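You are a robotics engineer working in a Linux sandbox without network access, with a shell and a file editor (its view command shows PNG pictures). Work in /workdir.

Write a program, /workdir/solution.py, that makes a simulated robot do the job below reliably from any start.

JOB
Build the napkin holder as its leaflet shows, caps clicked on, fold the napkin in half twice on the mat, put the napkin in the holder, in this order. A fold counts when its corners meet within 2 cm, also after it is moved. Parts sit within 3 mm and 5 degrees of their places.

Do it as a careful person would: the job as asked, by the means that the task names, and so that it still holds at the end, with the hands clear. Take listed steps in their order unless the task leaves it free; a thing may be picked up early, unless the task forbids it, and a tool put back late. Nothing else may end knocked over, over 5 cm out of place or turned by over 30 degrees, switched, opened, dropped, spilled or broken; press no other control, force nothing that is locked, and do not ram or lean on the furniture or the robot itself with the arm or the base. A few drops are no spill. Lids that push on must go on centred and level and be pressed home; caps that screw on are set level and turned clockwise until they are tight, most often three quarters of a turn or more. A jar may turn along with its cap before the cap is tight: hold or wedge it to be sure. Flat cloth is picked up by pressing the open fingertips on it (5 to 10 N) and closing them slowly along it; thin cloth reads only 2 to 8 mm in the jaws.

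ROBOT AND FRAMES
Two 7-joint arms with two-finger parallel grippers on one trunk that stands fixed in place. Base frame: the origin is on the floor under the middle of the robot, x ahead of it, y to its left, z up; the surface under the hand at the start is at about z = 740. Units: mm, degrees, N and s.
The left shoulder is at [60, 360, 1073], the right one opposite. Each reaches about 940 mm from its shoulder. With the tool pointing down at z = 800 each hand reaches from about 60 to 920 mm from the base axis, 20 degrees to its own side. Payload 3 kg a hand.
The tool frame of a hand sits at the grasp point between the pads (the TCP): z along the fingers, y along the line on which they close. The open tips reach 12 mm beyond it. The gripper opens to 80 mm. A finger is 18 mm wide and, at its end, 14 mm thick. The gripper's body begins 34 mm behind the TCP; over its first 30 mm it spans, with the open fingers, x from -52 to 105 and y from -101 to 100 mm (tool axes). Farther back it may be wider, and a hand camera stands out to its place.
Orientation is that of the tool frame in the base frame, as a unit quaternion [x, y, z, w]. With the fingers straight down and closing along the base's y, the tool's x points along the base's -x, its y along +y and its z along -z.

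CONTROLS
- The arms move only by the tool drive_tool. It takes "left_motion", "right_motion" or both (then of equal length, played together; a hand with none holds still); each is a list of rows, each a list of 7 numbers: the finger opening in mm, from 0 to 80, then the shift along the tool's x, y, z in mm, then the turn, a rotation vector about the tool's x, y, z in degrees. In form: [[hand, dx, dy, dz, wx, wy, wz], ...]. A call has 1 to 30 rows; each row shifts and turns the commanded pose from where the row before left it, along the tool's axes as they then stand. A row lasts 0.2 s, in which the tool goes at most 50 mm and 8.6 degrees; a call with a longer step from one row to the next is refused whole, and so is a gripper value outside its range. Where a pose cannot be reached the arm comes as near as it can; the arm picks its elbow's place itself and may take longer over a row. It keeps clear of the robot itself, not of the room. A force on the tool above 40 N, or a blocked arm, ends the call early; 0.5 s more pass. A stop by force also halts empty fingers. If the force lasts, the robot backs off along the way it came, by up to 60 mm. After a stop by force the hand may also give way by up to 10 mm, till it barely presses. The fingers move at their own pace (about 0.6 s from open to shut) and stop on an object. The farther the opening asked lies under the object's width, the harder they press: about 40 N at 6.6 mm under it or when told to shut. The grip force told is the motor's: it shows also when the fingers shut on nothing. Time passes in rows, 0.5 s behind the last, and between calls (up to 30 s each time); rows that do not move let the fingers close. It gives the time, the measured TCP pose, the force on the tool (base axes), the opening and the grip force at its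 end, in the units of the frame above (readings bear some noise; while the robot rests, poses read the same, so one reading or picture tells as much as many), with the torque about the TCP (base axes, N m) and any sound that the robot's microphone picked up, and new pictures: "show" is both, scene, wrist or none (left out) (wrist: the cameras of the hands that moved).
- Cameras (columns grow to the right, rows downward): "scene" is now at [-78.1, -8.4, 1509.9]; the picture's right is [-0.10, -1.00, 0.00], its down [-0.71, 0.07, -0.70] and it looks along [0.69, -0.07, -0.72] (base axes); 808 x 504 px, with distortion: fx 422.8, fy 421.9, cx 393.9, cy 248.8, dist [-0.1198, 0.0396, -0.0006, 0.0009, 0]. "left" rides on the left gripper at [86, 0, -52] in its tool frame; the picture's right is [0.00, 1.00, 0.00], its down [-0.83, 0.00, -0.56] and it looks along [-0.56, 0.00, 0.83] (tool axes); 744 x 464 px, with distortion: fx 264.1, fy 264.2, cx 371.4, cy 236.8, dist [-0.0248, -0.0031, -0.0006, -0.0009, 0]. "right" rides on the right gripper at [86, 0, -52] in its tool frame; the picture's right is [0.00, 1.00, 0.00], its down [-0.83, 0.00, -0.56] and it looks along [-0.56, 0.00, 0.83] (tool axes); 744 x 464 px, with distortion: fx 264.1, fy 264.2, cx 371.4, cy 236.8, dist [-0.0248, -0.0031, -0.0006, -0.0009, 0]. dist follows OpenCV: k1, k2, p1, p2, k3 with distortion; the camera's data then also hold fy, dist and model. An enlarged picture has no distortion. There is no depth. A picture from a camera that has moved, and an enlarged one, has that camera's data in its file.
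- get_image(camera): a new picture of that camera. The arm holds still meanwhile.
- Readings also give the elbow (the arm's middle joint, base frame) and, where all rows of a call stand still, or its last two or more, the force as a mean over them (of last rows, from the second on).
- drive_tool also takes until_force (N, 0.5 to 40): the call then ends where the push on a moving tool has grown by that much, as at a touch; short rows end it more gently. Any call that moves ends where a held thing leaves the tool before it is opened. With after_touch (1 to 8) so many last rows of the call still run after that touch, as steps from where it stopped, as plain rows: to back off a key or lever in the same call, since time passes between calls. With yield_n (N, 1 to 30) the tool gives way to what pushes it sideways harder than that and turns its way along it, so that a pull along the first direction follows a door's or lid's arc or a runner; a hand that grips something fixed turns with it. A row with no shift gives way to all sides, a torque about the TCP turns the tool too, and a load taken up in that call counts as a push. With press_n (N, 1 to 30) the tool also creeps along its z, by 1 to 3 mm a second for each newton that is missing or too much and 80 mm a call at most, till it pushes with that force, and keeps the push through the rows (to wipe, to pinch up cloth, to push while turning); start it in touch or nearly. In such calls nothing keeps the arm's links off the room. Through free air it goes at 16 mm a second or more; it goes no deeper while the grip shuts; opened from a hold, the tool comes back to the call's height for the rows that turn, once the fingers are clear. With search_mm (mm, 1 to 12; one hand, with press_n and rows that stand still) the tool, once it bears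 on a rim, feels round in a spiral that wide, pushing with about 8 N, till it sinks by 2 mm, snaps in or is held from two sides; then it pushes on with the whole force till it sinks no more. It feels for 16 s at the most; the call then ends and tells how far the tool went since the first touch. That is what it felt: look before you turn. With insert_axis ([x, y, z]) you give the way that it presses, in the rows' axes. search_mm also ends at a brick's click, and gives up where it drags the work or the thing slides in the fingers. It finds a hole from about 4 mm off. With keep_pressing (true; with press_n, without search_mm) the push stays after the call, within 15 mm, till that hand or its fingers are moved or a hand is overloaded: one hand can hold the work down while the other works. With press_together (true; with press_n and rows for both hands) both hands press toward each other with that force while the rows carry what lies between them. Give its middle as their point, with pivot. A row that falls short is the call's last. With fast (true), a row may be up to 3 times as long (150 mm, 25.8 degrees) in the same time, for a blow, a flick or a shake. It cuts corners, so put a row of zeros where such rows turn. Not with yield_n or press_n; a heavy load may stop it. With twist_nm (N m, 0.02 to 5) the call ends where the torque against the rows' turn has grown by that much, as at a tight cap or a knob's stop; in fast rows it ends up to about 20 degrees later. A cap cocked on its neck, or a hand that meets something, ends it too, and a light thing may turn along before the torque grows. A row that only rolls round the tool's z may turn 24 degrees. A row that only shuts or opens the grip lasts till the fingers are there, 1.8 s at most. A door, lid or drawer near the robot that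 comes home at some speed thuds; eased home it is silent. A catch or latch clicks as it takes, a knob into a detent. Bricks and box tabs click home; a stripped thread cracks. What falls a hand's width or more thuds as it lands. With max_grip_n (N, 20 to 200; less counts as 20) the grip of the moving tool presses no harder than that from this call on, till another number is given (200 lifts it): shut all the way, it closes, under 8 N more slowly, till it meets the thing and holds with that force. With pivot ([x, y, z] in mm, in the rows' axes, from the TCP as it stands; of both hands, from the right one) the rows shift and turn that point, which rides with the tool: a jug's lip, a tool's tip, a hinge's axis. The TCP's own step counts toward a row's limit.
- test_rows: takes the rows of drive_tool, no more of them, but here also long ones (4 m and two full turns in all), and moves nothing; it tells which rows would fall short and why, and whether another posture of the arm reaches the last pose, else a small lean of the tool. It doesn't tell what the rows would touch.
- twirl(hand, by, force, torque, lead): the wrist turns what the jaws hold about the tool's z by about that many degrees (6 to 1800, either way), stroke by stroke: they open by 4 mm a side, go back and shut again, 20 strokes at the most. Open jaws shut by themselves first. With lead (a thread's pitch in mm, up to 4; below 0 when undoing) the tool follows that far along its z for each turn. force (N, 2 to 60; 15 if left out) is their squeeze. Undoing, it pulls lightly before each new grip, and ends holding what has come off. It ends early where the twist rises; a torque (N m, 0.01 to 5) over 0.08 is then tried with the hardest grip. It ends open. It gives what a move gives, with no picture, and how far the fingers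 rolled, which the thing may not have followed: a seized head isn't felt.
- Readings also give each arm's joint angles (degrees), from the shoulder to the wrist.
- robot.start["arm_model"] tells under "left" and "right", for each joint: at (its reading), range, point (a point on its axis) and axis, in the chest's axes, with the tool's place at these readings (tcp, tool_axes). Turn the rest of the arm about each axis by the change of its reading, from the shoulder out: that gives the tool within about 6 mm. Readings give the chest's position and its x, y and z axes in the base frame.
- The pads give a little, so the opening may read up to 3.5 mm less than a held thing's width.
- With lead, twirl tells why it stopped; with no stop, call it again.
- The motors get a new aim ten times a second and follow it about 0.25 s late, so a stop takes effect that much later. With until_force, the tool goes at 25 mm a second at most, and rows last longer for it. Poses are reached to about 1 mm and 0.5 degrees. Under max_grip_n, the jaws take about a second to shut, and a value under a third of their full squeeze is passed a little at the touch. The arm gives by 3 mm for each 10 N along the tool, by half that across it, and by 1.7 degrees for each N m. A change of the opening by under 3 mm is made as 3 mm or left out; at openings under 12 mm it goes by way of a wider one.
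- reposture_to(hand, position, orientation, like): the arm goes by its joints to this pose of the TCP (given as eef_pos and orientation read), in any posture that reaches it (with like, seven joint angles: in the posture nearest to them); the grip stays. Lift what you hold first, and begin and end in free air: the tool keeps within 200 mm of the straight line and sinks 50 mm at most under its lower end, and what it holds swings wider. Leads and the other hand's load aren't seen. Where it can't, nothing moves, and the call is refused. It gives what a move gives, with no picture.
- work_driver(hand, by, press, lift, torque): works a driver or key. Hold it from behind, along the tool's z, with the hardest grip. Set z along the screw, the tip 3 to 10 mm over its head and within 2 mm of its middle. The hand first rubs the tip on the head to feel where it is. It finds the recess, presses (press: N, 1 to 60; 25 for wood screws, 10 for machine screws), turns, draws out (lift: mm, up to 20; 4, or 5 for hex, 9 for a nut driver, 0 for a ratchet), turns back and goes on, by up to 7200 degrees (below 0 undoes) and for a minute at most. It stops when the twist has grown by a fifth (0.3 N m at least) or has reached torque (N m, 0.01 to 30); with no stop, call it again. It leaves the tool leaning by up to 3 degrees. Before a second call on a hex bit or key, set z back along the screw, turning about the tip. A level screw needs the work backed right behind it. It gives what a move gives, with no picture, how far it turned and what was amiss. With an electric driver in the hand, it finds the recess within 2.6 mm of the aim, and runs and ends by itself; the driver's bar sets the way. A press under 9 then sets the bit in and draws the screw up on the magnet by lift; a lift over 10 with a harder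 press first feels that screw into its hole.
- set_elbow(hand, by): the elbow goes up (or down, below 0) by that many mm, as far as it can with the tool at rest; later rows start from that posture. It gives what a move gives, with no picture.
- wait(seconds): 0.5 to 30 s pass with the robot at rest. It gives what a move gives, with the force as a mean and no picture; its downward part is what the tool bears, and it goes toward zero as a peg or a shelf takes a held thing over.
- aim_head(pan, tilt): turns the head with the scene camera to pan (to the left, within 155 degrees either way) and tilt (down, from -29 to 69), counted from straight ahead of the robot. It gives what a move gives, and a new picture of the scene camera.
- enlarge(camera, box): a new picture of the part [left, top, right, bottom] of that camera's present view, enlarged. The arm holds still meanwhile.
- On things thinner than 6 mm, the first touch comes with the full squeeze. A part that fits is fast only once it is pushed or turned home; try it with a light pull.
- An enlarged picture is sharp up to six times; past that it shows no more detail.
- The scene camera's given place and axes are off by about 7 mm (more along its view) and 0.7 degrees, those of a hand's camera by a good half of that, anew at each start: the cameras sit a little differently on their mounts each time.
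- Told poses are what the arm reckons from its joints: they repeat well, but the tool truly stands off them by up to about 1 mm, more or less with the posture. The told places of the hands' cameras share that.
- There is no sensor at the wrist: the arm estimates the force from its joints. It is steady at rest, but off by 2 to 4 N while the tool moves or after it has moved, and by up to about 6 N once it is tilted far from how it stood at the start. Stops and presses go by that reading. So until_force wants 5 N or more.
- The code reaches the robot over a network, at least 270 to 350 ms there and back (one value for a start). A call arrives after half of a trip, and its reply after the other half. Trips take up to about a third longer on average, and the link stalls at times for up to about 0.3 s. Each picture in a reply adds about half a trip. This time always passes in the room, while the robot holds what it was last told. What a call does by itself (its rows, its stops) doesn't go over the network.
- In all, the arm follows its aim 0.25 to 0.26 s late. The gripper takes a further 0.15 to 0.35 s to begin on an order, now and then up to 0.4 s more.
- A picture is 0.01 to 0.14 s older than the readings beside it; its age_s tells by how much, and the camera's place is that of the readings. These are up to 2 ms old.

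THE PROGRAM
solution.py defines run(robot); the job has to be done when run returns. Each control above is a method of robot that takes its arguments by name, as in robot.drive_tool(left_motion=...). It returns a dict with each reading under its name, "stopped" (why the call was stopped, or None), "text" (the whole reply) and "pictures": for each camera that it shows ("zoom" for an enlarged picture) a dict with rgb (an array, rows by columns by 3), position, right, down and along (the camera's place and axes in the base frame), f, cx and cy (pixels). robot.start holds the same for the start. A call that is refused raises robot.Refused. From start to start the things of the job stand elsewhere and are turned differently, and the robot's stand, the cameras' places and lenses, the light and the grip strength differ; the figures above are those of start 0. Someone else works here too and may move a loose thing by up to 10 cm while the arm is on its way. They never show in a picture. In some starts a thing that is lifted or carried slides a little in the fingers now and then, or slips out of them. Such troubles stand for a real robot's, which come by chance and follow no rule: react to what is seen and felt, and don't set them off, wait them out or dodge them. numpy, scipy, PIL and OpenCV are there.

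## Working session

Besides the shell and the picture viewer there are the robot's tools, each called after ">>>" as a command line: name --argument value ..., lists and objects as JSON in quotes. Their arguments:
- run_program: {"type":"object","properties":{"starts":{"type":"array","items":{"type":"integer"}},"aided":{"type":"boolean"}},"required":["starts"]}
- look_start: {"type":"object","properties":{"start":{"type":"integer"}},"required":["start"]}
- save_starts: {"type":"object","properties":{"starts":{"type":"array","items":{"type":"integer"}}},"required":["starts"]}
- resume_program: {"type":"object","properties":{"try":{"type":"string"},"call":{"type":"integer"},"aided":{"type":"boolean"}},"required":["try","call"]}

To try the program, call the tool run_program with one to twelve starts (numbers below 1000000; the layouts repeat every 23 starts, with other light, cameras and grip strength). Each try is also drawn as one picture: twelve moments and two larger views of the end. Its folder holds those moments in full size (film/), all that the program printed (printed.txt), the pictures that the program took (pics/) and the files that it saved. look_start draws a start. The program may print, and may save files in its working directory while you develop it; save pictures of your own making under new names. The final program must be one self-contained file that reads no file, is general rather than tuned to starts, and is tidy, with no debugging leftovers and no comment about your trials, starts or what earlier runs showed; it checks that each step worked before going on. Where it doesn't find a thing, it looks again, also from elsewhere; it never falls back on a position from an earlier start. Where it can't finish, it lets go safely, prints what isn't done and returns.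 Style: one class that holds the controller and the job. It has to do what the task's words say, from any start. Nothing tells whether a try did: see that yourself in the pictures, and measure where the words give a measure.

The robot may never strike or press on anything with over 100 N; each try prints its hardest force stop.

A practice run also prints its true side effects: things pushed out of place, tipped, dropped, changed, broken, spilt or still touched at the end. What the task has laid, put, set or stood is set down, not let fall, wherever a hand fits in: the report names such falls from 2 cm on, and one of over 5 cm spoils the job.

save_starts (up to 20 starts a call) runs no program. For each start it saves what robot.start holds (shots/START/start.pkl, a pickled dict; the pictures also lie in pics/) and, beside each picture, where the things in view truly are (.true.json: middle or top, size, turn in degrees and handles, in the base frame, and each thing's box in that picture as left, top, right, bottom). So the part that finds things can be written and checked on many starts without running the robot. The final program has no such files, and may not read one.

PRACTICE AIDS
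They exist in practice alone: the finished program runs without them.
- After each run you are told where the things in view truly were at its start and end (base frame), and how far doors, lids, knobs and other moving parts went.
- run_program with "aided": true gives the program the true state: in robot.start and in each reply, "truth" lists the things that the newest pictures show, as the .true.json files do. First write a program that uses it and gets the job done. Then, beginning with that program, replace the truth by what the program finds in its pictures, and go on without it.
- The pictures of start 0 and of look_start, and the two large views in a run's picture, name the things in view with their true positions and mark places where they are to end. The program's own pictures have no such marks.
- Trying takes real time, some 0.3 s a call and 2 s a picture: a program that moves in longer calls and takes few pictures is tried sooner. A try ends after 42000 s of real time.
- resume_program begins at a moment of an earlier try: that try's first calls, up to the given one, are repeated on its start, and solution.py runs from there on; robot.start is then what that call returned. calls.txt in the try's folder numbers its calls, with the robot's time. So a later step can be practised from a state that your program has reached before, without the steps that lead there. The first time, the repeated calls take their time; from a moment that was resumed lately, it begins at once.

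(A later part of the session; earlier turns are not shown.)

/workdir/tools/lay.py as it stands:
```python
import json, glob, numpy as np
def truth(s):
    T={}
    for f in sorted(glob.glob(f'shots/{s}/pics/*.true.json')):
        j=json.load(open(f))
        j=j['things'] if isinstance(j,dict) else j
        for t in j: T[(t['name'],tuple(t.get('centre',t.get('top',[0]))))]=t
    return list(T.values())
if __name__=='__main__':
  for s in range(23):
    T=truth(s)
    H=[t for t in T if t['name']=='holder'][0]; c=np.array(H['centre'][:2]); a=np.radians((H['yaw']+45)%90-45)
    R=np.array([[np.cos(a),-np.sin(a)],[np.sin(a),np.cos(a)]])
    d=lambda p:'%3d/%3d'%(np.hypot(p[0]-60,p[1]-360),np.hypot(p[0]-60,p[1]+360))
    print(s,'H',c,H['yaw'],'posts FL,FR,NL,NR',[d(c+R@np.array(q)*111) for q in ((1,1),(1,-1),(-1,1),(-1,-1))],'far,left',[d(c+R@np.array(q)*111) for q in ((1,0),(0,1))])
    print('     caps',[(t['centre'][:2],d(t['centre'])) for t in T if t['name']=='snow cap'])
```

```bash
cd /workdir && cat src/00_head.py && cat src/34_napkin.py
```

```text
"""Builds the napkin holder, folds the napkin twice on the mat and lays it in the holder."""
import contextlib
import functools
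import itertools

import cv2
import numpy as np
from scipy import ndimage
from scipy.spatial.transform import Rotation

HANDS = ('left', 'right')
SIDE = {'left': 1, 'right': -1}
DOWN = np.diag([-1.0, 1.0, -1.0])
TABLE, TABLE_FRONT, MAT_HALF = 740.0, 285.0, 205.0

# The kit, in mm. Heights count from the underside of each part.
BASE_HALF, FLOOR, POST_AT, POST_HALF, POST_TOP, PEG_TOP = 123.0, 8.0, 110.1, 12.0, 48.0, 56.0
PANEL_HALF, PANEL_THICK, PANEL_HIGH, RACK_FLOOR = 103.0, 6.0, 39.0, 4.0
CAP_RADIUS, CAP_SIDE, CAP_HIGH = 10.8, 11.0, 20.0

# Colours as (log R/B, log G*G/(R*B)), once the camera's cast is taken out.
COLOURS = {'table': (-0.09, 0.31), 'wood': (0.61, 0.17), 'mat': (0.60, -0.08),
           'blue': (-0.27, 0.13), 'white': (0.05, 0.01), 'check': (-0.18, -0.09)}

# The arms: limits of reach and wrist turn, and heights of the TCP.
MOST_STRETCH, MOST_TWIST = 705.0, 146.0
TRAVEL, HOVER = 900.0, 835.0

# How far inside the napkin's sides the hands work: on the open side of its first fold, and on any other. Of two
# layers, the fingertips gather the lower one only at the very edge; then they hold them farther in.
GATHERING, HOLDING = (-3.0, 13.0), (12.0, 17.0)
NAPKIN, CREASE_DEPTH = 336.0, 11.0

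# The hands lay the hanging napkin down along a path of (ahead, height). It starts shallow, so that the free edges
# trail instead of tucking under. A low drag at the end draws the layers even. The cloth then covers SPAN ahead.
DRAG = ((24, 16), (3, 16), (0, 19))
MAT_PATH = ((255, 178), (238, 161), (180, 145), (140, 124), (92, 86), (50, 48), (34, 22)) + DRAG
HOLDER_PATH = ((140, 185), (162, 178), (158, 162), (118, 146), (86, 120), (54, 84), (28, 46), (14, 22), (3, 16), (0, 19))
SPAN = (-15, 152)

    # ------------------------------------------------------------ the napkin

    def see_napkin(self):
        """Measures the napkin's corners from above, and the first time also the mat."""
        for attempt in range(2):
            if self.napkin is None or attempt:
                spotted = (find_napkin(masked(view, grown(self.built_boxes(), 15)), (600, 200), (340, 480)) for view in self.overviews())
                self.napkin = next((found[0] for found in spotted if found), self.napkin)
            if self.napkin is None:
                break
            middle = self.napkin.mean(0)
            for view in self.views('left', middle - (40, 0, 0), heights=(1070,)):
                view = masked(view, grown(self.built_boxes(), 3))
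                self.mat = find_mat(view) if self.mat is None else self.mat
                found = find_napkin(view, middle[:2], 330)
                if found and self.mat is not None:
                    self.napkin = found[0]
                    return found[1]
        raise Trouble("the napkin isn't found")

    def sheets(self):
        """For each way to face the napkin: a frame in its middle with y along a mid line, and its half sizes."""
        for k in range(4):
            a, b, c, d = np.roll(self.napkin, k, 0)
            along, across = (b + c - a - d) / 2, (c + d - a - b) / 2
            yield frame(self.napkin.mean(0), spin(bearing(across) - 90)), norm(along) / 2, norm(across) / 2

    def insets_on(self, sheet, insets):
        """How far inside the sheet's sides each hand takes it."""
        return {hand: insets[0] if SIDE[hand] * sheet[:3, 1] @ self.open_side > 0.7 else insets[1] for hand in HANDS}

    def grip_on(self, sheet, width, insets=HOLDING):
        """The frame between the hands on the sheet's y axis, and half their distance."""
        left, right = (width - inset for inset in self.insets_on(sheet, insets).values())
        return sheet @ frame((0, (left - right) / 2, 0)), (left + right) / 2

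    def room_for_cloth(self, outline):
        """How far an outline on the table keeps from the holder and from the table's rim."""
        points = (outline + (np.roll(outline, -1, 0) - outline) * np.linspace(0, 1, 7)[:-1, None, None]).reshape(-1, 3)
        holder = np.abs(apply(inverse(self.holder), points)[:, :2]).max(1).min() - BASE_HALF
        return min(holder, outline[:, 0].min() - TABLE_FRONT, self.mat[1, 3] + MAT_HALF + 100 - outline[:, 1].max())

    def plan_press(self, hand, spots, motions, obstacles):
        """The cost and pose for a hand to press on one of these spots, the first being best, and follow the motions."""
        options = []
        for (rank, spot), lean, yaw in itertools.product(enumerate(spots), (0, 10, 20, 28), range(-180, 180, 30)):
            pose = tool(at(spot, TABLE + 14 + 0.4 * lean), yaw, lean, bearing(spot - shoulder(hand)))
            effort = max(strain(hand, motion @ pose) for motion in (motions[0], motions[-1]))
            options.append((rank + lean / 5 + effort / 5 + abs(twist(hand, motions[len(motions) // 2] @ pose)) / 100, pose))
        return cheapest(options, lambda pose: max(crowding(motion @ pose, 20, obstacles) + strain(hand, motion @ pose) / 50
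                                                  for motion in motions), enough=4)

    def plan_pinch(self):
        """Where to pinch the next crease, and how to slide the napkin first if the hands can't get at it.
        Returns one of the sheets, and the hands' ways for sliding or None."""
        obstacles, options = self.obstacles(), []
        room = min(self.room_for_cloth(self.napkin), 12) - 2
        for sheet, length, width in self.sheets():
            for angle in range(-100, 101, 10):
                yaw = wrap(yaw_of(sheet) + angle)
                if width > 1.5 * length or abs(yaw) > 45:
                    continue
                for dx, dy in itertools.product(range(-300, 61, 20), range(-120, 121, 20)):
                    distance = pair_distance(frame(sheet[:3, 3] + (dx, dy, 0), spin(yaw)), width - HOLDING[1])
                    effort = 3 + abs(angle) / 15 + np.hypot(dx, dy) / 60 + (max(0, distance - 735) / 15) ** 2
                    if distance < (765 if any((angle, dx, dy)) else 785):
                        options.append(((yaw / 25) ** 2 + effort * any((angle, dx, dy)),
                                        dict(sheet=sheet, length=length, width=width, angle=angle, shift=vec(dx, dy, 0))))

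        def extra_cost(option):
            sheet, length, width = option['sheet'], option['length'], option['width']
            motions = slide(sheet[:3, 3], option['shift'], option['angle'])
            grip, half = self.grip_on(sheet, width)
            cost = pair_cost(hand_pair(motions[-1] @ grip, half, 13), 50, obstacles)
            if cost == np.inf or not (option['angle'] or option['shift'].any()):
                return cost
            if any(self.room_for_cloth(apply(motion, self.napkin)) < room for motion in motions):
                return np.inf
            option['ways'] = {}
            for hand in HANDS:
                if self.folds:
                    end = np.sign(sheet[1, 0]) * SIDE[hand]
                    spots = [(end * (length - inset), 0, 0) for inset in (30, 55)]
                else:
                    spots = [(back - length, SIDE[hand] * (width - inset), 0) for back in (25, 65) for inset in (25, 55, 85)]
                effort, pose = self.plan_press(hand, apply(sheet, spots), motions, obstacles)
                if pose is None:
                    return np.inf
                cost, option['ways'][hand] = cost + effort, [motion @ pose for motion in motions]
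            return cost + max(arms_cost(dict(zip(HANDS, poses))) for poses in zip(*option['ways'].values()))

        _, option = cheapest(options, extra_cost, enough=6)
        if option is None:
            corner, middle = min(self.napkin, key=lambda corner: corner[0]), self.napkin.mean(0)
            motions = slide(middle, vec(min(380 - corner[0], -20), np.clip(self.mat[1, 3] + 30 - middle[1], -80, 80), 0), 0)
            _, pose = self.plan_press('left', [corner + 40 * unit(middle - corner)], motions, obstacles)
            if pose is None or corner[0] < 340:
                raise Trouble("the hands can't get at the napkin")
            return None, {'left': [motion @ pose for motion in motions]}
        return (option['sheet'], option['length'], option['width']), option.get('ways')

    def hover_over_napkin(self, poses, opening):
        """Brings the hands over these poses. Returns whether the napkin still lies where it was measured."""
        self.grip = dict.fromkeys(HANDS, float(opening))
        if len(poses) > 1:
            apart = poses['left'][:3, 3] - poses['right'][:3, 3]
            spread = unit(apart) * max(0, 150 - norm(apart) / 2)
            self.travel({hand: within_reach(hand, raised(shifted(pose, SIDE[hand] * spread), TRAVEL)) for hand, pose in poses.items()})
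            for hand in HANDS:
                self.swing_elbow(hand, 50)
            self.move({hand: [raised(pose, HOVER + 15)] for hand, pose in poses.items()})
        else:
            self.travel({hand: raised(pose, HOVER + 15) for hand, pose in poses.items()})
        others = {hand: moved_boxes(self.pose(other), hand_boxes(opening)) for hand, other in zip(HANDS, HANDS[::-1])}
        return all(napkin_lies_at(masked(self.look(hand), grown(self.built_boxes() + others[hand], 5)), self.napkin) for hand in poses)

    def drag(self, ways):
        """Slides the napkin with the fingertips pressed on it."""
        if not self.hover_over_napkin({hand: way[0] for hand, way in ways.items()}, 20):
            return
        self.move({hand: [shifted(way[0], (0, 0, 25)), shifted(way[0], (0, 0, 3))] for hand, way in ways.items()}, step=20)
        self.hold_still(ways, 5, press_n=4)
        self.drive({hand: [raised(pose, self.pose(hand)[2, 3]) for pose in way[1:]] for hand, way in ways.items()}, step=20, press_n=4)
        motion = ways['left'][-1] @ inverse(ways['left'][0])
        self.napkin = apply(motion, self.napkin)
        self.crease, self.open_side = motion[:3, :3] @ self.crease, motion[:3, :3] @ self.open_side
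        self.rise(HANDS, 860)

    def plan_stow(self, half):
        """Where to release the napkin in the holder, to which side of the hands it is to lie, and their path."""
        obstacles, options = self.obstacles(above=TABLE + FLOOR + 9), []
        square = frame(at(self.holder[:3, 3], TABLE + FLOOR), spin(wrap(yaw_of(self.holder), 90)))
        for way, aside, lowest in itertools.product((1, -1), range(-8, 9, 4), range(16, 53, 4)):
            release = square @ frame((-way * 70, aside, 0))
            path = [(ahead, max(height, lowest)) for ahead, height in HOLDER_PATH]
            options.append((lowest + (max(0, pair_distance(release, half) - 740) / 15) ** 2, (release, way, path)))
        _, option = cheapest(options, lambda option: path_cost(*option, half, obstacles), enough=40)
        if option is None:
            raise Trouble("the hands can't reach into the holder")
        return option

    def plan_lay(self, half):
        """Where on the mat to release the folded napkin, and to which side of the hands it is to lie."""
        obstacles, options = self.obstacles(), []
        for way, yaw in itertools.product((1, -1), range(-50, 51, 10)):
            later = (yaw / 30) ** 2 + 100 * (way < 0) if self.folds else ((abs(yaw) - 25) / 9) ** 2 + 100 * (way > 0)
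            for x, y in itertools.product(range(-130, 131, 10), repeat=2):
                release = frame(apply(self.mat, (x, y, 0)), spin(yaw)) @ frame((-way * sum(SPAN) / 2, 0, 0))
                overhang = np.abs(apply(inverse(self.mat), cloth_outline(release, way, half))[:, :2]).max() - MAT_HALF
                distance = pair_distance(release, half)
                if overhang < 25 and (distance < 790 or not self.folds):
                    cost = (max(0, overhang + 8) / 6) ** 2 + (max(0, distance - 740) / 15) ** 2 + distance / 200
                    cost += (max(0, pair_distance(release, half, way * MAT_PATH[0][0]) - 760) / 40) ** 2
                    options.append((later + cost, (release, way)))

        def extra_cost(option):
            room = self.room_for_cloth(cloth_outline(*option, half, MAT_PATH[0][0]))
            if room < 12:
                return np.inf
            return path_cost(*option, MAT_PATH, half, obstacles) + (max(0, 35 - room) / 10) ** 2

        _, option = cheapest(options, extra_cost, enough=30)
        if option is None:
            raise Trouble('there is no room on the mat')
        return option

    def move_pair(self, stations, half, hands=HANDS, **options):
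        """Takes the hands through stations of (frame on the table, ahead, height)."""
        pairs = [hand_pair(grip, half, height, ahead) for grip, ahead, height in stations]
        self.move({hand: [pair[hand] for pair in pairs] for hand in hands}, **options)

    def fit_to_edges(self, grip, half, insets, ends, trust=False):
        """Corrects the hands' places by a close look from each at the napkin's side under the fingers and at its
        ends, which should lie so far ahead. With `trust`, half of these edges may be unclear."""
        self.move_pair([(grip, 0, 50)], half, step=20)
        places = []
        for hand, inset in self.insets_on(grip, insets).items():
            view, place = masked(self.look(hand), grown(self.built_boxes(), 2)), grip @ frame((0, SIDE[hand] * half, 0))
            sides = [edge_offset(view, place @ frame((-np.sign(end) * 29, SIDE[hand] * inset, 0), spin(90 * SIDE[hand])), 19) for end in ends]
            beyond = [edge_offset(view, place @ frame((end, SIDE[hand] * (inset - 26), 0), spin(180 * (end < 0))), 18) for end in ends]
            if (sides + beyond).count(None) > trust * len(ends):
                raise Trouble("the napkin's edge isn't where it was")
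            ahead = np.mean([np.sign(end) * offset for end, offset in zip(ends, beyond)]) if None not in beyond else 0
            places.append(apply(place, (ahead, SIDE[hand] * min(side or 0 for side in sides), 0)))
        left, right = places
        return frame((left + right) / 2, spin(bearing(left - right) - 90)), norm(left - right) / 2

    def press_on(self, grip, half):
        self.move_pair([(grip, 0, 20)], half, step=20, tolerance=2.5)
        self.move_pair([(grip, 0, 16)], half, step=5, tolerance=2.5)
        self.hold_still(HANDS, 4, press_n=7, keep_pressing=True)

    def gather(self, hands, opening):
        """Moves the jaws slowly to this opening while the fingertips press on the cloth."""
        for _ in range(3):
            ramps = {hand: np.linspace(self.grip[hand], opening, 1 + max(1, round(abs(self.grip[hand] - opening) / 4.2))) for hand in hands}
            count = max(map(len, ramps.values()))
            rows = {hand + '_motion': [[float(w)] + [0] * 6 for w in np.pad(ramp, (2, count + 1 - len(ramp)), 'edge')] for hand, ramp in ramps.items()}
            stopped = self.call('drive_tool', **rows, press_n=7, keep_pressing=True)['stopped']
            self.grip.update({hand: float(np.clip(self.width(hand), opening, 80) if stopped else opening) for hand in hands})
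            if not stopped:
                return
        raise Trouble("the jaws don't gather the cloth")

    def pinch_one_layer(self, grip, half):
        """Raises a ridge along the open napkin's mid line with both hands, and takes it."""
        self.press_on(grip, half)
        self.gather(HANDS, 26)
        self.gather(HANDS, 0)
        if min(map(self.width, HANDS)) < 1:
            self.gather(HANDS, 50)
            raise Trouble("the jaws don't hold the napkin")
        return grip, half

    def pinch_two_layers(self, grip, half):
        """Raises a ridge along the folded napkin's mid line, from its open side first, so that the lower layer has
        begun to rise on the closed side too. Each hand takes the ridge anew by its faces, which keeps the layers even."""
        holding = self.grip_on(grip, half, np.subtract(HOLDING, GATHERING))
        self.press_on(grip, half)
        for hand in self.open_side_first(grip):
            self.gather([hand], 26)
            if hand == self.open_side_first(grip)[0] and room_under_arch(self.look(hand)) < 8:
                self.gather([hand], 50)
                raise Trouble("the napkin's lower layer doesn't rise")
            self.gather([hand], 16)
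            self.move_pair([(grip, 0, 24)], half, [hand], step=8)
            self.set_grip([hand], 30)
            if not self.clamp([hand], *holding, 18, self.holds_four_layers):
                self.move_pair([(holding[0], 0, 21)], holding[1], step=4)
                self.set_grip(HANDS, 30)
                self.press_on(*holding)
                self.gather(HANDS, 72)
                raise Trouble("the ridge doesn't hold all the layers")
        return holding

    def clamp(self, hands, grip, half, height, holds):
        """Lowers the open jaws round a ridge or crease, clear of the table, shuts them slowly on its faces and
        lifts it a little. Returns whether they hold it as they should and keep it; if not, they open again."""
        wide = int(self.grip[hands[0]])
        self.move_pair([(grip, 0, 23)], half, hands, step=8)
        self.move_pair([(grip, 0, height)], half, hands, step=4)
        rows = [[opening] + [0] * 6 for opening in (*range(wide - 6, 11, -6), 2, 2, 2)]
        self.call('drive_tool', **{hand + '_motion': rows for hand in hands})
        self.grip.update(dict.fromkeys(hands, 2.0))
        taken = {hand: self.width(hand) for hand in hands}
        if all(map(holds, hands)):
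            self.move_pair([(grip, 0, 36)], half, hands, step=8)
            if all(holds(hand) and self.width(hand) > taken[hand] - 0.9 for hand in hands):
                return True
            self.move_pair([(grip, 0, 21)], half, hands, step=4)
        self.set_grip(hands, wide)
        return False

    def holds_four_layers(self, hand):
        """Whether the jaws read four layers. Where these are joined by a fold, the jaws may squeeze them flat instead."""
        if self.pose(hand)[:3, 0] @ self.open_side > 0:
            return 3.6 < self.width(hand) < 7
        return 3.3 < self.width(hand) < 7 or self.reading[hand + '_finger_force'] > 25

    def holds_cloth(self, hand):
        return self.grip[hand] < 3 and self.width(hand) > 1 and self.reading[hand + '_finger_force'] > 1.2

    def open_side_first(self, grip):
        return sorted(HANDS, key=lambda hand: -SIDE[hand] * grip[:3, 1] @ self.open_side)

    def take_crease(self):
        """Takes the last crease, which bulges up from the mat, with both hands. After many misses, any hold will do."""
        self.see_napkin()
        sheet, length, width = max((s for s in self.sheets() if s[0][0, 0] > 0), key=lambda s: abs(s[0][:3, 0] @ self.crease))
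        way = -np.sign(sheet[:3, 0] @ self.crease)
        grip, half = self.grip_on(sheet @ frame((-way * (length - CREASE_DEPTH), 0, 0)), width)
        in_place = self.hover_over_napkin(hand_pair(grip, half, 0), 42)
        grip, half = self.fit_to_edges(grip, half, HOLDING, [-way * CREASE_DEPTH], trust=in_place)
        for height in (18, 16.5, 18):
            if self.clamp(HANDS, grip, half, height, self.holds_four_layers if self.folds == 2 and self.misses < 7 else self.holds_cloth):
                return grip, half
            self.misses += 1
        raise Trouble("the jaws don't hold all the layers")

    def lay_cloth(self, grip, half, release, way, path):
        """Lifts the held napkin till it hangs free, carries it over, lays it down along the path and opens the jaws."""
        stations = [(release, way * ahead, height) for ahead, height in path]
        height = 255 if self.folds == 2 else 205
        self.move_pair([(grip, 0, 110), (grip, 0, height)], half, step=15, tolerance=6)
        start = release @ frame((stations[0][1], 0, 0))
        motions = slide(grip[:3, 3], at(start[:3, 3] - grip[:3, 3], 0), wrap(yaw_of(start) - yaw_of(grip)))
        self.move_pair([(motion @ grip, 0, height) for motion in motions[1:]] + stations[:1], half, step=18)
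        self.hold_still(HANDS, 3)
        if not all(map(self.holds_cloth, HANDS)):
            raise Trouble('the napkin has slipped from the jaws')
        self.move_pair([station for station in stations[1:] if abs(station[1]) > 25], half, step=12)
        self.move_pair([station for station in stations[1:] if abs(station[1]) <= 25], half, step=6)
        self.set_grip(HANDS, 12)
        self.move_pair([(release, 0, path[-1][1] + 24)], half, step=5, opening=30)
        self.open_side = release[:3, :3] @ grip[:3, :3].T @ self.open_side
        self.napkin, self.crease = cloth_outline(release, way, half), -way * release[:3, 0]

    def fold(self):
        insets, pinch = (GATHERING, self.pinch_two_layers) if self.folds else (HOLDING, self.pinch_one_layer)
        for _ in range(6):
            self.see_napkin()
            chosen, ways = self.plan_pinch()
            if ways:
                self.drag(ways)
                continue
            sheet, length, width = chosen
            if self.hover_over_napkin(hand_pair(*self.grip_on(sheet, width, insets), 0), 50):
                break
        else:
            raise Trouble("the napkin can't be brought within reach")
        release, way = self.plan_lay(self.grip_on(sheet, width)[1])
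        grip, half = pinch(*self.fit_to_edges(*self.grip_on(sheet, width, insets), insets, (-length, length), trust=True))
        self.lay_cloth(grip, half, release, way, MAT_PATH)
        self.folds += 1
        if self.folds == 1:
            self.open_side = -self.crease
        self.rise(HANDS, 870)

    def lies_folded(self):
        """Whether the napkin's outline is a clean rectangle of the size that its folds should give it."""
        return self.see_napkin() > 0.85 and has_sides(self.napkin, NAPKIN / 2, NAPKIN / self.folds)

    def lay_again(self):
        """Lifts an untidy fold by its crease, which lets the layers hang straight, and lays it on the mat anew."""
        grip, half = self.take_crease()
        self.lay_cloth(grip, half, *self.plan_lay(half), MAT_PATH)
        self.rise(HANDS, 870)

    def stow(self):
        """Takes the folded napkin by its last crease and lays it into the holder."""
        self.measure_holder('right')
        grip, half = self.take_crease()
        self.lay_cloth(grip, half, *self.plan_stow(half))
        self.stowed = True
        self.rise(HANDS, 870)

    def fold_and_stow(self):
        for folds in (1, 2):
            self.persist(self.fold, lambda: self.folds == folds, 10)
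            self.persist(self.lay_again, self.lies_folded, 3)
        self.persist(self.stow, lambda: self.stowed, 5)
```

```bash
cd /workdir && cat dev/r6.py && cat dev/lay.py && cat src/39_run.py && cat dev/s3.py && cat dev/s4.py
```

```text
RUN, CALL = {326: ('216_start326', 88), 325: ('216_start325', 81), 329: ('216_start329', 73), 330: ('209_start330', 275)}[my_start()]
GATHERING = (9.0, 13.0)
def main(job):
    restore(job, RUN, CALL); job.grip = dict.fromkeys(HANDS, 50.0)
    (sheet, length, width), _ = job.plan_pinch()
    grip, half = job.fit_to_edges(*job.grip_on(sheet, width, GATHERING), GATHERING, (-length, length), trust=True); op, cl = job.open_side_first(grip)
    G, H = job.grip_on(grip, half, np.subtract(HOLDING, GATHERING))
    zoom = lambda h: job.call('enlarge', camera=h, box=[282, 285, 462, 410])
    W = lambda h: '%.1f,%d' % (job.width(h), job.reading[h + '_finger_force'])
    job.press_on(grip, half); job.gather([cl], 26); zoom(cl); job.gather([cl], 16)
    job.move_pair([(grip, 0, 24)], half, [cl], step=8); job.set_grip([cl], 30)
    print('closed', job.clamp([cl], G, H, 18, job.holds_cloth), W(cl))
    job.move_pair([(G, 0, 65)], H - 5, [cl], step=8); print(W(cl), I(job.reading[cl + '_contact_force'])); zoom(op)
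    job.gather([op], 26); print('arch', room_under_arch(job.look(op))); zoom(op); job.gather([op], 16)
    job.move_pair([(G, 0, 26)], H, [cl], step=8)
    job.move_pair([(grip, 0, 24)], half, [op], step=8); job.set_grip([op], 30)
    print('open', job.clamp([op], G, H, 18, job.holds_cloth), W(op), W(cl))
    release, way = job.plan_lay(H); job.lay_cloth(G, H + 3, release, way, MAT_PATH); zoom(cl); job.rise(HANDS, 870); Z = corners(job, release); print('e%d' % spread(Z), I(Z[:, 0] * way - 150), job.top)
I = lambda a: str(np.round(a).astype(int).tolist()).replace(' ', '')
def corners(job, g=np.eye(4), cams=('left', 'right', 'scene')):
    for cam in cams:
        job.call('get_image', camera=cam); t = things(job, 'napkin')
        if t: break
    t = t[0]; job.top = t['top_z'] - g[2, 3]; return apply(inverse(g), np.array(t['own_corners'], float))
def spread(Z): return max(norm(a - b) for a in Z for b in Z)
START = ((255, 178), (238, 161))
PATHS = dict(A=MAT_PATH,
  B=START + ((180, 145), (140, 110), (95, 70), (55, 35), (35, 20)) + DRAG,
  C=START + ((200, 140), (160, 100), (120, 60), (90, 32), (70, 18), (60, 16), (24, 16), (3, 16), (0, 19)),
  D=START + ((180, 145), (140, 110), (95, 70), (55, 35), (35, 23), (24, 20), (0, 20)),
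  E=START + ((200, 140), (160, 100), (120, 60), (90, 34), (70, 24), (24, 20), (0, 19)))
def trial(job, release, way, half, name, out, zoom=False):
    st = [(release, way * a, z) for a, z in PATHS[name]]
    job.move_pair(st[:1], half, step=18); job.hold_still(HANDS, 3); Z = corners(job, release); out.append('\n  %s H%s' % (name, I(178 - Z[:, 2])))
    job.move_pair([s for s in st[1:] if abs(s[1]) > 25], half, step=12, tolerance=8); Z = corners(job, release); out.append('x' + I(Z[:, 0] * way))
    job.move_pair([s for s in st[1:] if abs(s[1]) <= 25], half, step=6, tolerance=8); Z = corners(job, release)
    out.append('e%d x%s ' % (spread(Z), I(Z[:, 0] * way)) + ' '.join('w%.1f F%d z%.0f' % (job.width(h), job.reading[h + '_contact_force'][2], job.pose(h)[2, 3]) for h in HANDS))
    if zoom: job.call('enlarge', camera='right', box=[272, 190, 472, 340])

    # ------------------------------------------------------------ the whole job

    def left_to_do(self):
        counts = ((4 - len(self.seated), 'panel(s) to slot in'), (4 - len(self.clicked), 'cap(s) to click on'),
                  (2 - self.folds, 'fold(s) to make'), (1 - self.stowed, 'napkin to lay in the holder'))
        return ', '.join(f'{count} {what}' for count, what in counts if count)

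    def run(self):
        try:
            self.persist(self.survey, lambda: len(self.mount) == 2, 3)
            self.build()
            self.fold_and_stow()
        except (Trouble, self.robot.Refused) as trouble:
            print(trouble)
        try:
            self.free_hands()
            self.park(*HANDS)
        except (Trouble, self.robot.Refused) as trouble:
            print(trouble)
        print(f'Not done: {self.left_to_do()}.' if self.left_to_do() else 'Done.')


def run(robot):
    NapkinJob(robot).run()
def main(job):
    watch2(job); s = my_start(); closed = (9.0, 15.0)[(s // 23) % 2]; globals()['GATHERING'] = (-3.0, closed); job.dev.append('c%d' % closed)
    job.survey(); obstacles = job.obstacles
    def obs(*a, **k):
        keep = job.seated, job.capped; job.seated = job.capped = {0, 1, 2, 3}
        r = obstacles(*a, **k); job.seated, job.capped = keep; return r
    job.obstacles = obs
    try:
        job.persist(job.fold, lambda: job.folds == 2, 8)
        def again():
            grip, half = job.take_crease(); release, way = job.plan_lay(half)
            job.lay_cloth(grip, half, release, way, HOLDER_PATH); job.rise(HANDS, 870); Z = corners(job, release); job.stowed = True
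            job.dev.append('RELAID[%d] e%d t%d x%s' % (way, spread(Z), job.top, I(Z[:, 0] * way)))
        job.persist(again, lambda: job.stowed, 2)
    except Trouble: pass
    finally: open('summary.txt', 'w').write(' '.join(x for x in job.dev if x).replace(', ', ','))
def main(job):
    s = my_start(); out = []; job.survey(); obstacles = job.obstacles
    def obs(*a, **k):
        keep = job.seated, job.capped; job.seated = job.capped = {0, 1, 2, 3}
        r = obstacles(*a, **k); job.seated, job.capped = keep; return r
    job.obstacles = obs; lay = job.lay_cloth; T = [0]
    def lay2(grip, half, release, way, path):
        w = '%.1f,%d' % (job.width('left'), job.reading['left_finger_force'])
        lay(grip, half + T[0], release, way, path); job.rise(HANDS, 870)
        if job.folds: Z = corners(job, release); out.append('t%d(%s) e%d%s' % (T[0], w, spread(Z), I(Z[:, 0] * way - 150)))
    job.lay_cloth = lay2
    try:
        job.persist(job.fold, lambda: job.folds == 1, 8); T[0] = 3
        job.persist(job.fold, lambda: job.folds == 2, 8)
        for T[0] in (3, 0, 3, 0, 3, 0)[s % 2:][:4]:
            n = len(out)
            def again(): grip, half = job.take_crease(); job.lay_cloth(grip, half, *job.plan_lay(half), HOLDER_PATH)
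            job.persist(again, lambda: len(out) > n, 2)
    except Trouble: pass
    finally: open('summary.txt', 'w').write(' '.join(out))
```

View /workdir/v/a.png

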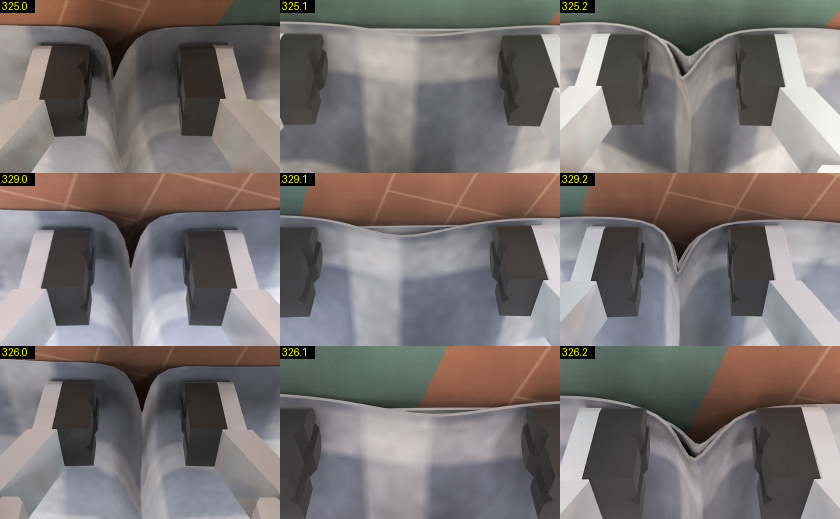

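```bash
cd /workdir && grep -n "def room_under_arch" -A22 src/27_find.py && cat dev/m6.py && cat dev/spy.py && cat tools/summ.sh tools/zm.py
```

```text
110:def room_under_arch(view):
111-    """How much of the table shows between the jaws under a raised edge of the napkin, in square mm."""
112-    under = frame(at(view['tool'][:3, 3], TABLE), spin(yaw_of(view['tool'])))
113-    return (~cloth_at(dict(view, covered=view['body']), under, np.arange(-14, -3, 0.5) + GATHERING[0], np.arange(-10, 10, 0.5))).sum() / 4
114-
115-
116-def grain_runs_along_x(view, holder):
117-    cells = np.arange(-80.0, 81, 2)
118-    floor = apply(holder, np.stack(np.broadcast_arrays(cells[:, None], cells[None], FLOOR), -1))
119-    shade = cv2.GaussianBlur(sample(view['tint'], project(view, floor))[..., 2], (0, 0), 1.5)
120-    return np.abs(np.diff(shade.mean(0))).mean() > np.abs(np.diff(shade.mean(1))).mean()
121-
122-
123-def find_panels(view, colour, middle, half):
124-    """Rough poses of the panels of one colour that stand in the rack: long, thin, bright strips."""
125-    step = 1.5
126-    places, tint, seen = plan(view, TABLE + RACK_FLOOR + PANEL_HIGH, middle, half, step)
127-    light = np.exp(tint[..., 2] - np.median(tint[..., 2][seen])) if seen.any() else seen * 0.0
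128-    image = np.float32(np.where(has_colour(tint, colour), light, 0.4 * np.minimum(light, 1.2)) * seen)
129-    size = max(image.shape)
130-    best, best_yaw = np.zeros(image.shape, np.float32), np.zeros(image.shape)
131-    for yaw in np.arange(-90, 90, 1.5):
132-        to_turned = cv2.getRotationMatrix2D((image.shape[1] / 2, image.shape[0] / 2), -yaw, 1)
def watch2(job):
    job.dev = []
    def corners_now():
        job.call('get_image', camera='left'); t = things(job, 'napkin')
        return (np.array(t[0]['own_corners'], float), t[0]['top_z'] - TABLE) if t else (None, 0)
    def spread_now(release=None, way=1):
        C, top = corners_now()
        if C is None: return 'unseen'
        D = sorted(norm(a - b) for a, b in itertools.combinations(C, 2)); X = way * apply(inverse(release), C)[:, 0]
        return 'e%d top%d x%s' % (D[1] if job.folds < 1 else D[-1], top, np.round(X).astype(int).tolist())
    def wrap_(name, after):
        f = getattr(job, name)
        def g(*a, **k):
            n = len(_LOG); r = f(*a, **k); job.dev.append(after(n, a, r)); return r
        setattr(job, name, g)
    W = lambda: '/'.join('%.1f,%d' % (job.width(h), job.reading[h + '_finger_force']) for h in HANDS)
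    wrap_('drag', lambda n, a, r: 'drag'); wrap_('pinch_two_layers', lambda n, a, r: 'pinch@%d %s' % (n, W())); wrap_('take_crease', lambda n, a, r: 'take@%d %s' % (n, W()))
    last = []
    wrap_('lay_cloth', lambda n, a, r: last.append(a) or '')
    for nm in ('fold', 'stow'): wrap_(nm, lambda n, a, r: 'LAID[%d,y%d] %s |' % (last[-1][3], yaw_of(last[-1][2]), 'z%d ' % last[-1][4][-1][1] + spread_now(last[-1][2], last[-1][3])))
    edge = edge_offset
    def edge2(*a): r = edge(*a); job.dev.append('%s' % (None if r is None else round(r)) if r is None or abs(r) > 7 else ''); return r
    globals()['edge_offset'] = edge2
    def hung(n, a, r):
        if a[0][-1][2] < 170: return ''
        if len(a[0]) == 2 or not job.folds: return ''
        C, _ = corners_now(); return 'H%s' % np.round(job.pose('left')[2, 3] - C[:, 2]).astype(int).tolist() if C is not None else ''
    wrap_('move_pair', hung)
    wrap_('see_napkin', lambda n, a, r: 'see(%.2f %s)' % (r, 'x'.join('%d' % norm(b - c) for c, b in sides_of(job.napkin))) if job.dev and job.dev[-1][:4] == 'LAID' else '')
    arch = room_under_arch
    def arch2(*a): r = arch(*a); job.dev.append('arch%d' % r); return r
    globals()['room_under_arch'] = arch2
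    def ti(self, *a): Exception.__init__(self, *a); note('   TROUBLE', *a); job.dev.append('!%s#%d' % (a[0].replace('the ', '').replace('a move was stopped: stopped in ', '')[:34], len(_LOG)))
    Trouble.__init__ = ti
    wrap_('set_on_peg', lambda n, a, r: 'peg%d' % (len(_LOG) - n)); wrap_('click_on', lambda n, a, r: 'clk%d' % (len(_LOG) - n))
    wrap_('stand_up', lambda n, a, r: 'STOOD@%d' % len(_LOG))
    def stray(n, a, r):
        if r is None: return 'nostray@%d' % n
        c = apply(r, (0, 0, 19.5)); t = min(things(job, 'lettered panel') + things(job, 'snowflake panel'), key=lambda t: norm(t['centre'] - c))
        return 'stray@%d(%s tilt%d/%d)' % (n, np.round(c - t['centre']).astype(int).tolist(), np.degrees(np.arccos(r[2, 2])), t['tilt'])
    wrap_('find_stray', stray)
def verdict(job):
    job.travel({'right': within_reach('right', tool(at(job.holder[:3, 3], 1000) - (40, 0, 0), 0))}); job.call('get_image', camera='right')
    caps = [int(t['centre'][2]) for t in things(job, 'snow cap')]; P = things(job, 'lettered panel') + things(job, 'snowflake panel')
    return 'caps%s panels%s' % (caps, [(int(t['centre'][2]), int(t['tilt'])) for t in P if t['centre'][2] != 768 or t['tilt'] > 1])
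def drop_test(job):
    rng = np.random.default_rng(my_start()); line_up = job.line_up; done = set()
    def drop(hand, goal):
        a = job.pose(hand); t = rng.uniform(0.2, 1.0); p = way_point(hand, a) * (1 - t) + way_point(hand, goal) * t
        job.travel({hand: frame(at(p, rng.choice((850, 900))), turn(p[4:]) @ spin(p[3]) @ DOWN)}); job.set_grip([hand], job.width(hand) + 20); job.call('wait', seconds=2)
    def line_up2(hand, shape, above, *a):
        key = len(job.seated)
        if key not in done:
            done.add(key); drop(hand, job.holder @ above @ inverse(job.held[hand])); raise Trouble('DROP')
        return line_up(hand, shape, above, *a)
    job.line_up = line_up2
    job.survey()
    for colour, sides in (('blue', {1, 3}), ('white', {0, 2})):
        job.persist(lambda: job.fit_panel(colour, sides - job.seated), lambda: sides <= job.seated, 6)
    job.dev.append('PANELS@%d' % len(_LOG))
    def peg(hand, seat): drop(hand, job.holder @ seat @ inverse(job.held[hand])); raise Trouble('CAPDROP')
    job.set_on_peg = peg
    try: job.persist(job.fit_cap, lambda: False, 4)
    except Trouble: pass
    job.see_caps(); job.dev.append(str([(t['centre'], t['tilt']) for t in things(job, 'snow cap')]).replace('.0', ''))
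def main(job):
    watch2(job); b = job.build
    def build(): b(); job.dev.append('BUILT@%d' % len(_LOG))
    job.build = build
    try: drop_test(job) if 1000 <= my_start() < 2000 else job.run()
    except Trouble: pass
    finally:
        try: job.dev.append(verdict(job))
        finally: open('summary.txt', 'w').write(' '.join(x for x in job.dev if x).replace(', ', ','))


# ---- development spy
import sys as _sys, pickle as _pickle, traceback as _tb, time as _time
np.set_printoptions(precision=2, suppress=True, linewidth=220)
_LOG = []; _JOB = []; _TXT = open('spy.txt', 'w')
def note(*a): print('#%d' % len(_LOG), *a, file=_TXT, flush=True)
class Spy:
    def __init__(s, r): s._r = r; s.start = r.start; s.Refused = r.Refused; s.truth = r.start.get('truth')
    def __getattr__(s, name):
        def f(**k):
            r = getattr(s._r, name)(**k)
            st = [fr.name for fr in _tb.extract_stack()[:-1] if fr.name not in ('call', '<genexpr>', '<lambda>', 'run', '<module>', 'persist')]
            d = {a: b for a, b in r.items() if a != 'pictures'}
            d['cams'] = {c: {a: b for a, b in p.items() if a != 'rgb'} for c, p in (r.get('pictures') or {}).items()}
            d['state'] = _pickle.dumps({a: b for a, b in vars(_JOB[0]).items() if a not in ('robot', 'reading', 'dev') and not callable(b)})
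            _LOG.append((name, k, d, st[-4:]))
            if r.get('truth'): s.truth = r['truth']
            hs = [h for h in HANDS if h + '_motion' in k or k.get('camera') == h]
            o = ' '.join('%s=%s' % (a, b) for a, b in k.items() if 'motion' not in a and a != 'insert_axis')
            note('>'.join([x for x in st if x not in ('drive', 'move', 'look', 'hold_still')][-2:]), o, *['%s %s w%.1f F%s' % (h[0], r[h + '_eef_pos'], r[h + '_width'], np.round(r[h + '_contact_force']).astype(int).tolist()) for h in hs if h + '_eef_pos' in r], *(['STOP', r['stopped']] if r.get('stopped') else []), *(['HEARD', r['heard']] if r.get('heard') else []))
            return r
        return f
_track = track
def track(view, outline, pose, spans, tilt=0.0):
    P, sup = _track(view, outline, pose, spans, tilt)
    caller = _sys._getframe(1).f_code.co_name
    if caller not in ('caps_in', 'see_panels'):
        e = inverse(pose) @ P; note('   track', caller, 'sup %.2f' % sup, 'step', np.r_[e[:3, 3], rotvec_of(e[:3, :3])])
    return P, sup
_Trouble_init = Trouble.__init__
def _ti(self, *a): Exception.__init__(self, *a); note('   TROUBLE', *a)
Trouble.__init__ = _ti
def run(robot):
    job = NapkinJob(Spy(robot)); _pickle.dump({a: b for a, b in robot.start.items() if a != 'pictures'}, open('start.pkl', 'wb'))
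    _JOB.append(job)
    try:
        (main if 'main' in globals() else NapkinJob.run)(job)
    except Exception:
        print(_tb.format_exc()[-900:])
    _pickle.dump(_LOG, open('log.pkl', 'wb'))
    print('calls', len(_LOG), 'time %.0f' % job.reading['time'])
def restore(job, run, call):
    L = _pickle.load(open('/workdir/runs/%s/log.pkl' % run, 'rb')); vars(job).update(_pickle.loads(L[call - 1][2]['state']))
def things(job, name): return [t for t in job.robot.truth if t['name'] == name and 'centre' in t]
def my_start():
    import os, re
    try: return int(re.search(r'start(\d+)', os.getcwd()).group(1))
    except Exception: return -1
#!/bin/bash
for f in /workdir/runs/$1_*/summary.txt; do echo "$(basename $(dirname $f) | sed 's/.*start//'): $(cat $f)"; done
from rd import *
import sys
ims=[];labs=[];w=int(sys.argv[3])
for s in sys.argv[1].split(','):
    for k,f in enumerate(sorted(glob.glob(rundir(s)+'/pics/*zoom*.png'))[:int(sys.argv[4]) if len(sys.argv)>4 else 99]):
        i=np.array(Image.open(f).convert('RGB')); ims.append(cv2.resize(i,(w,w*i.shape[0]//i.shape[1]),interpolation=cv2.INTER_AREA)); labs.append('%s.%d'%(s,k))
sheet(ims,'/workdir/v/a.png',int(sys.argv[2]),1.0,labs)
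```

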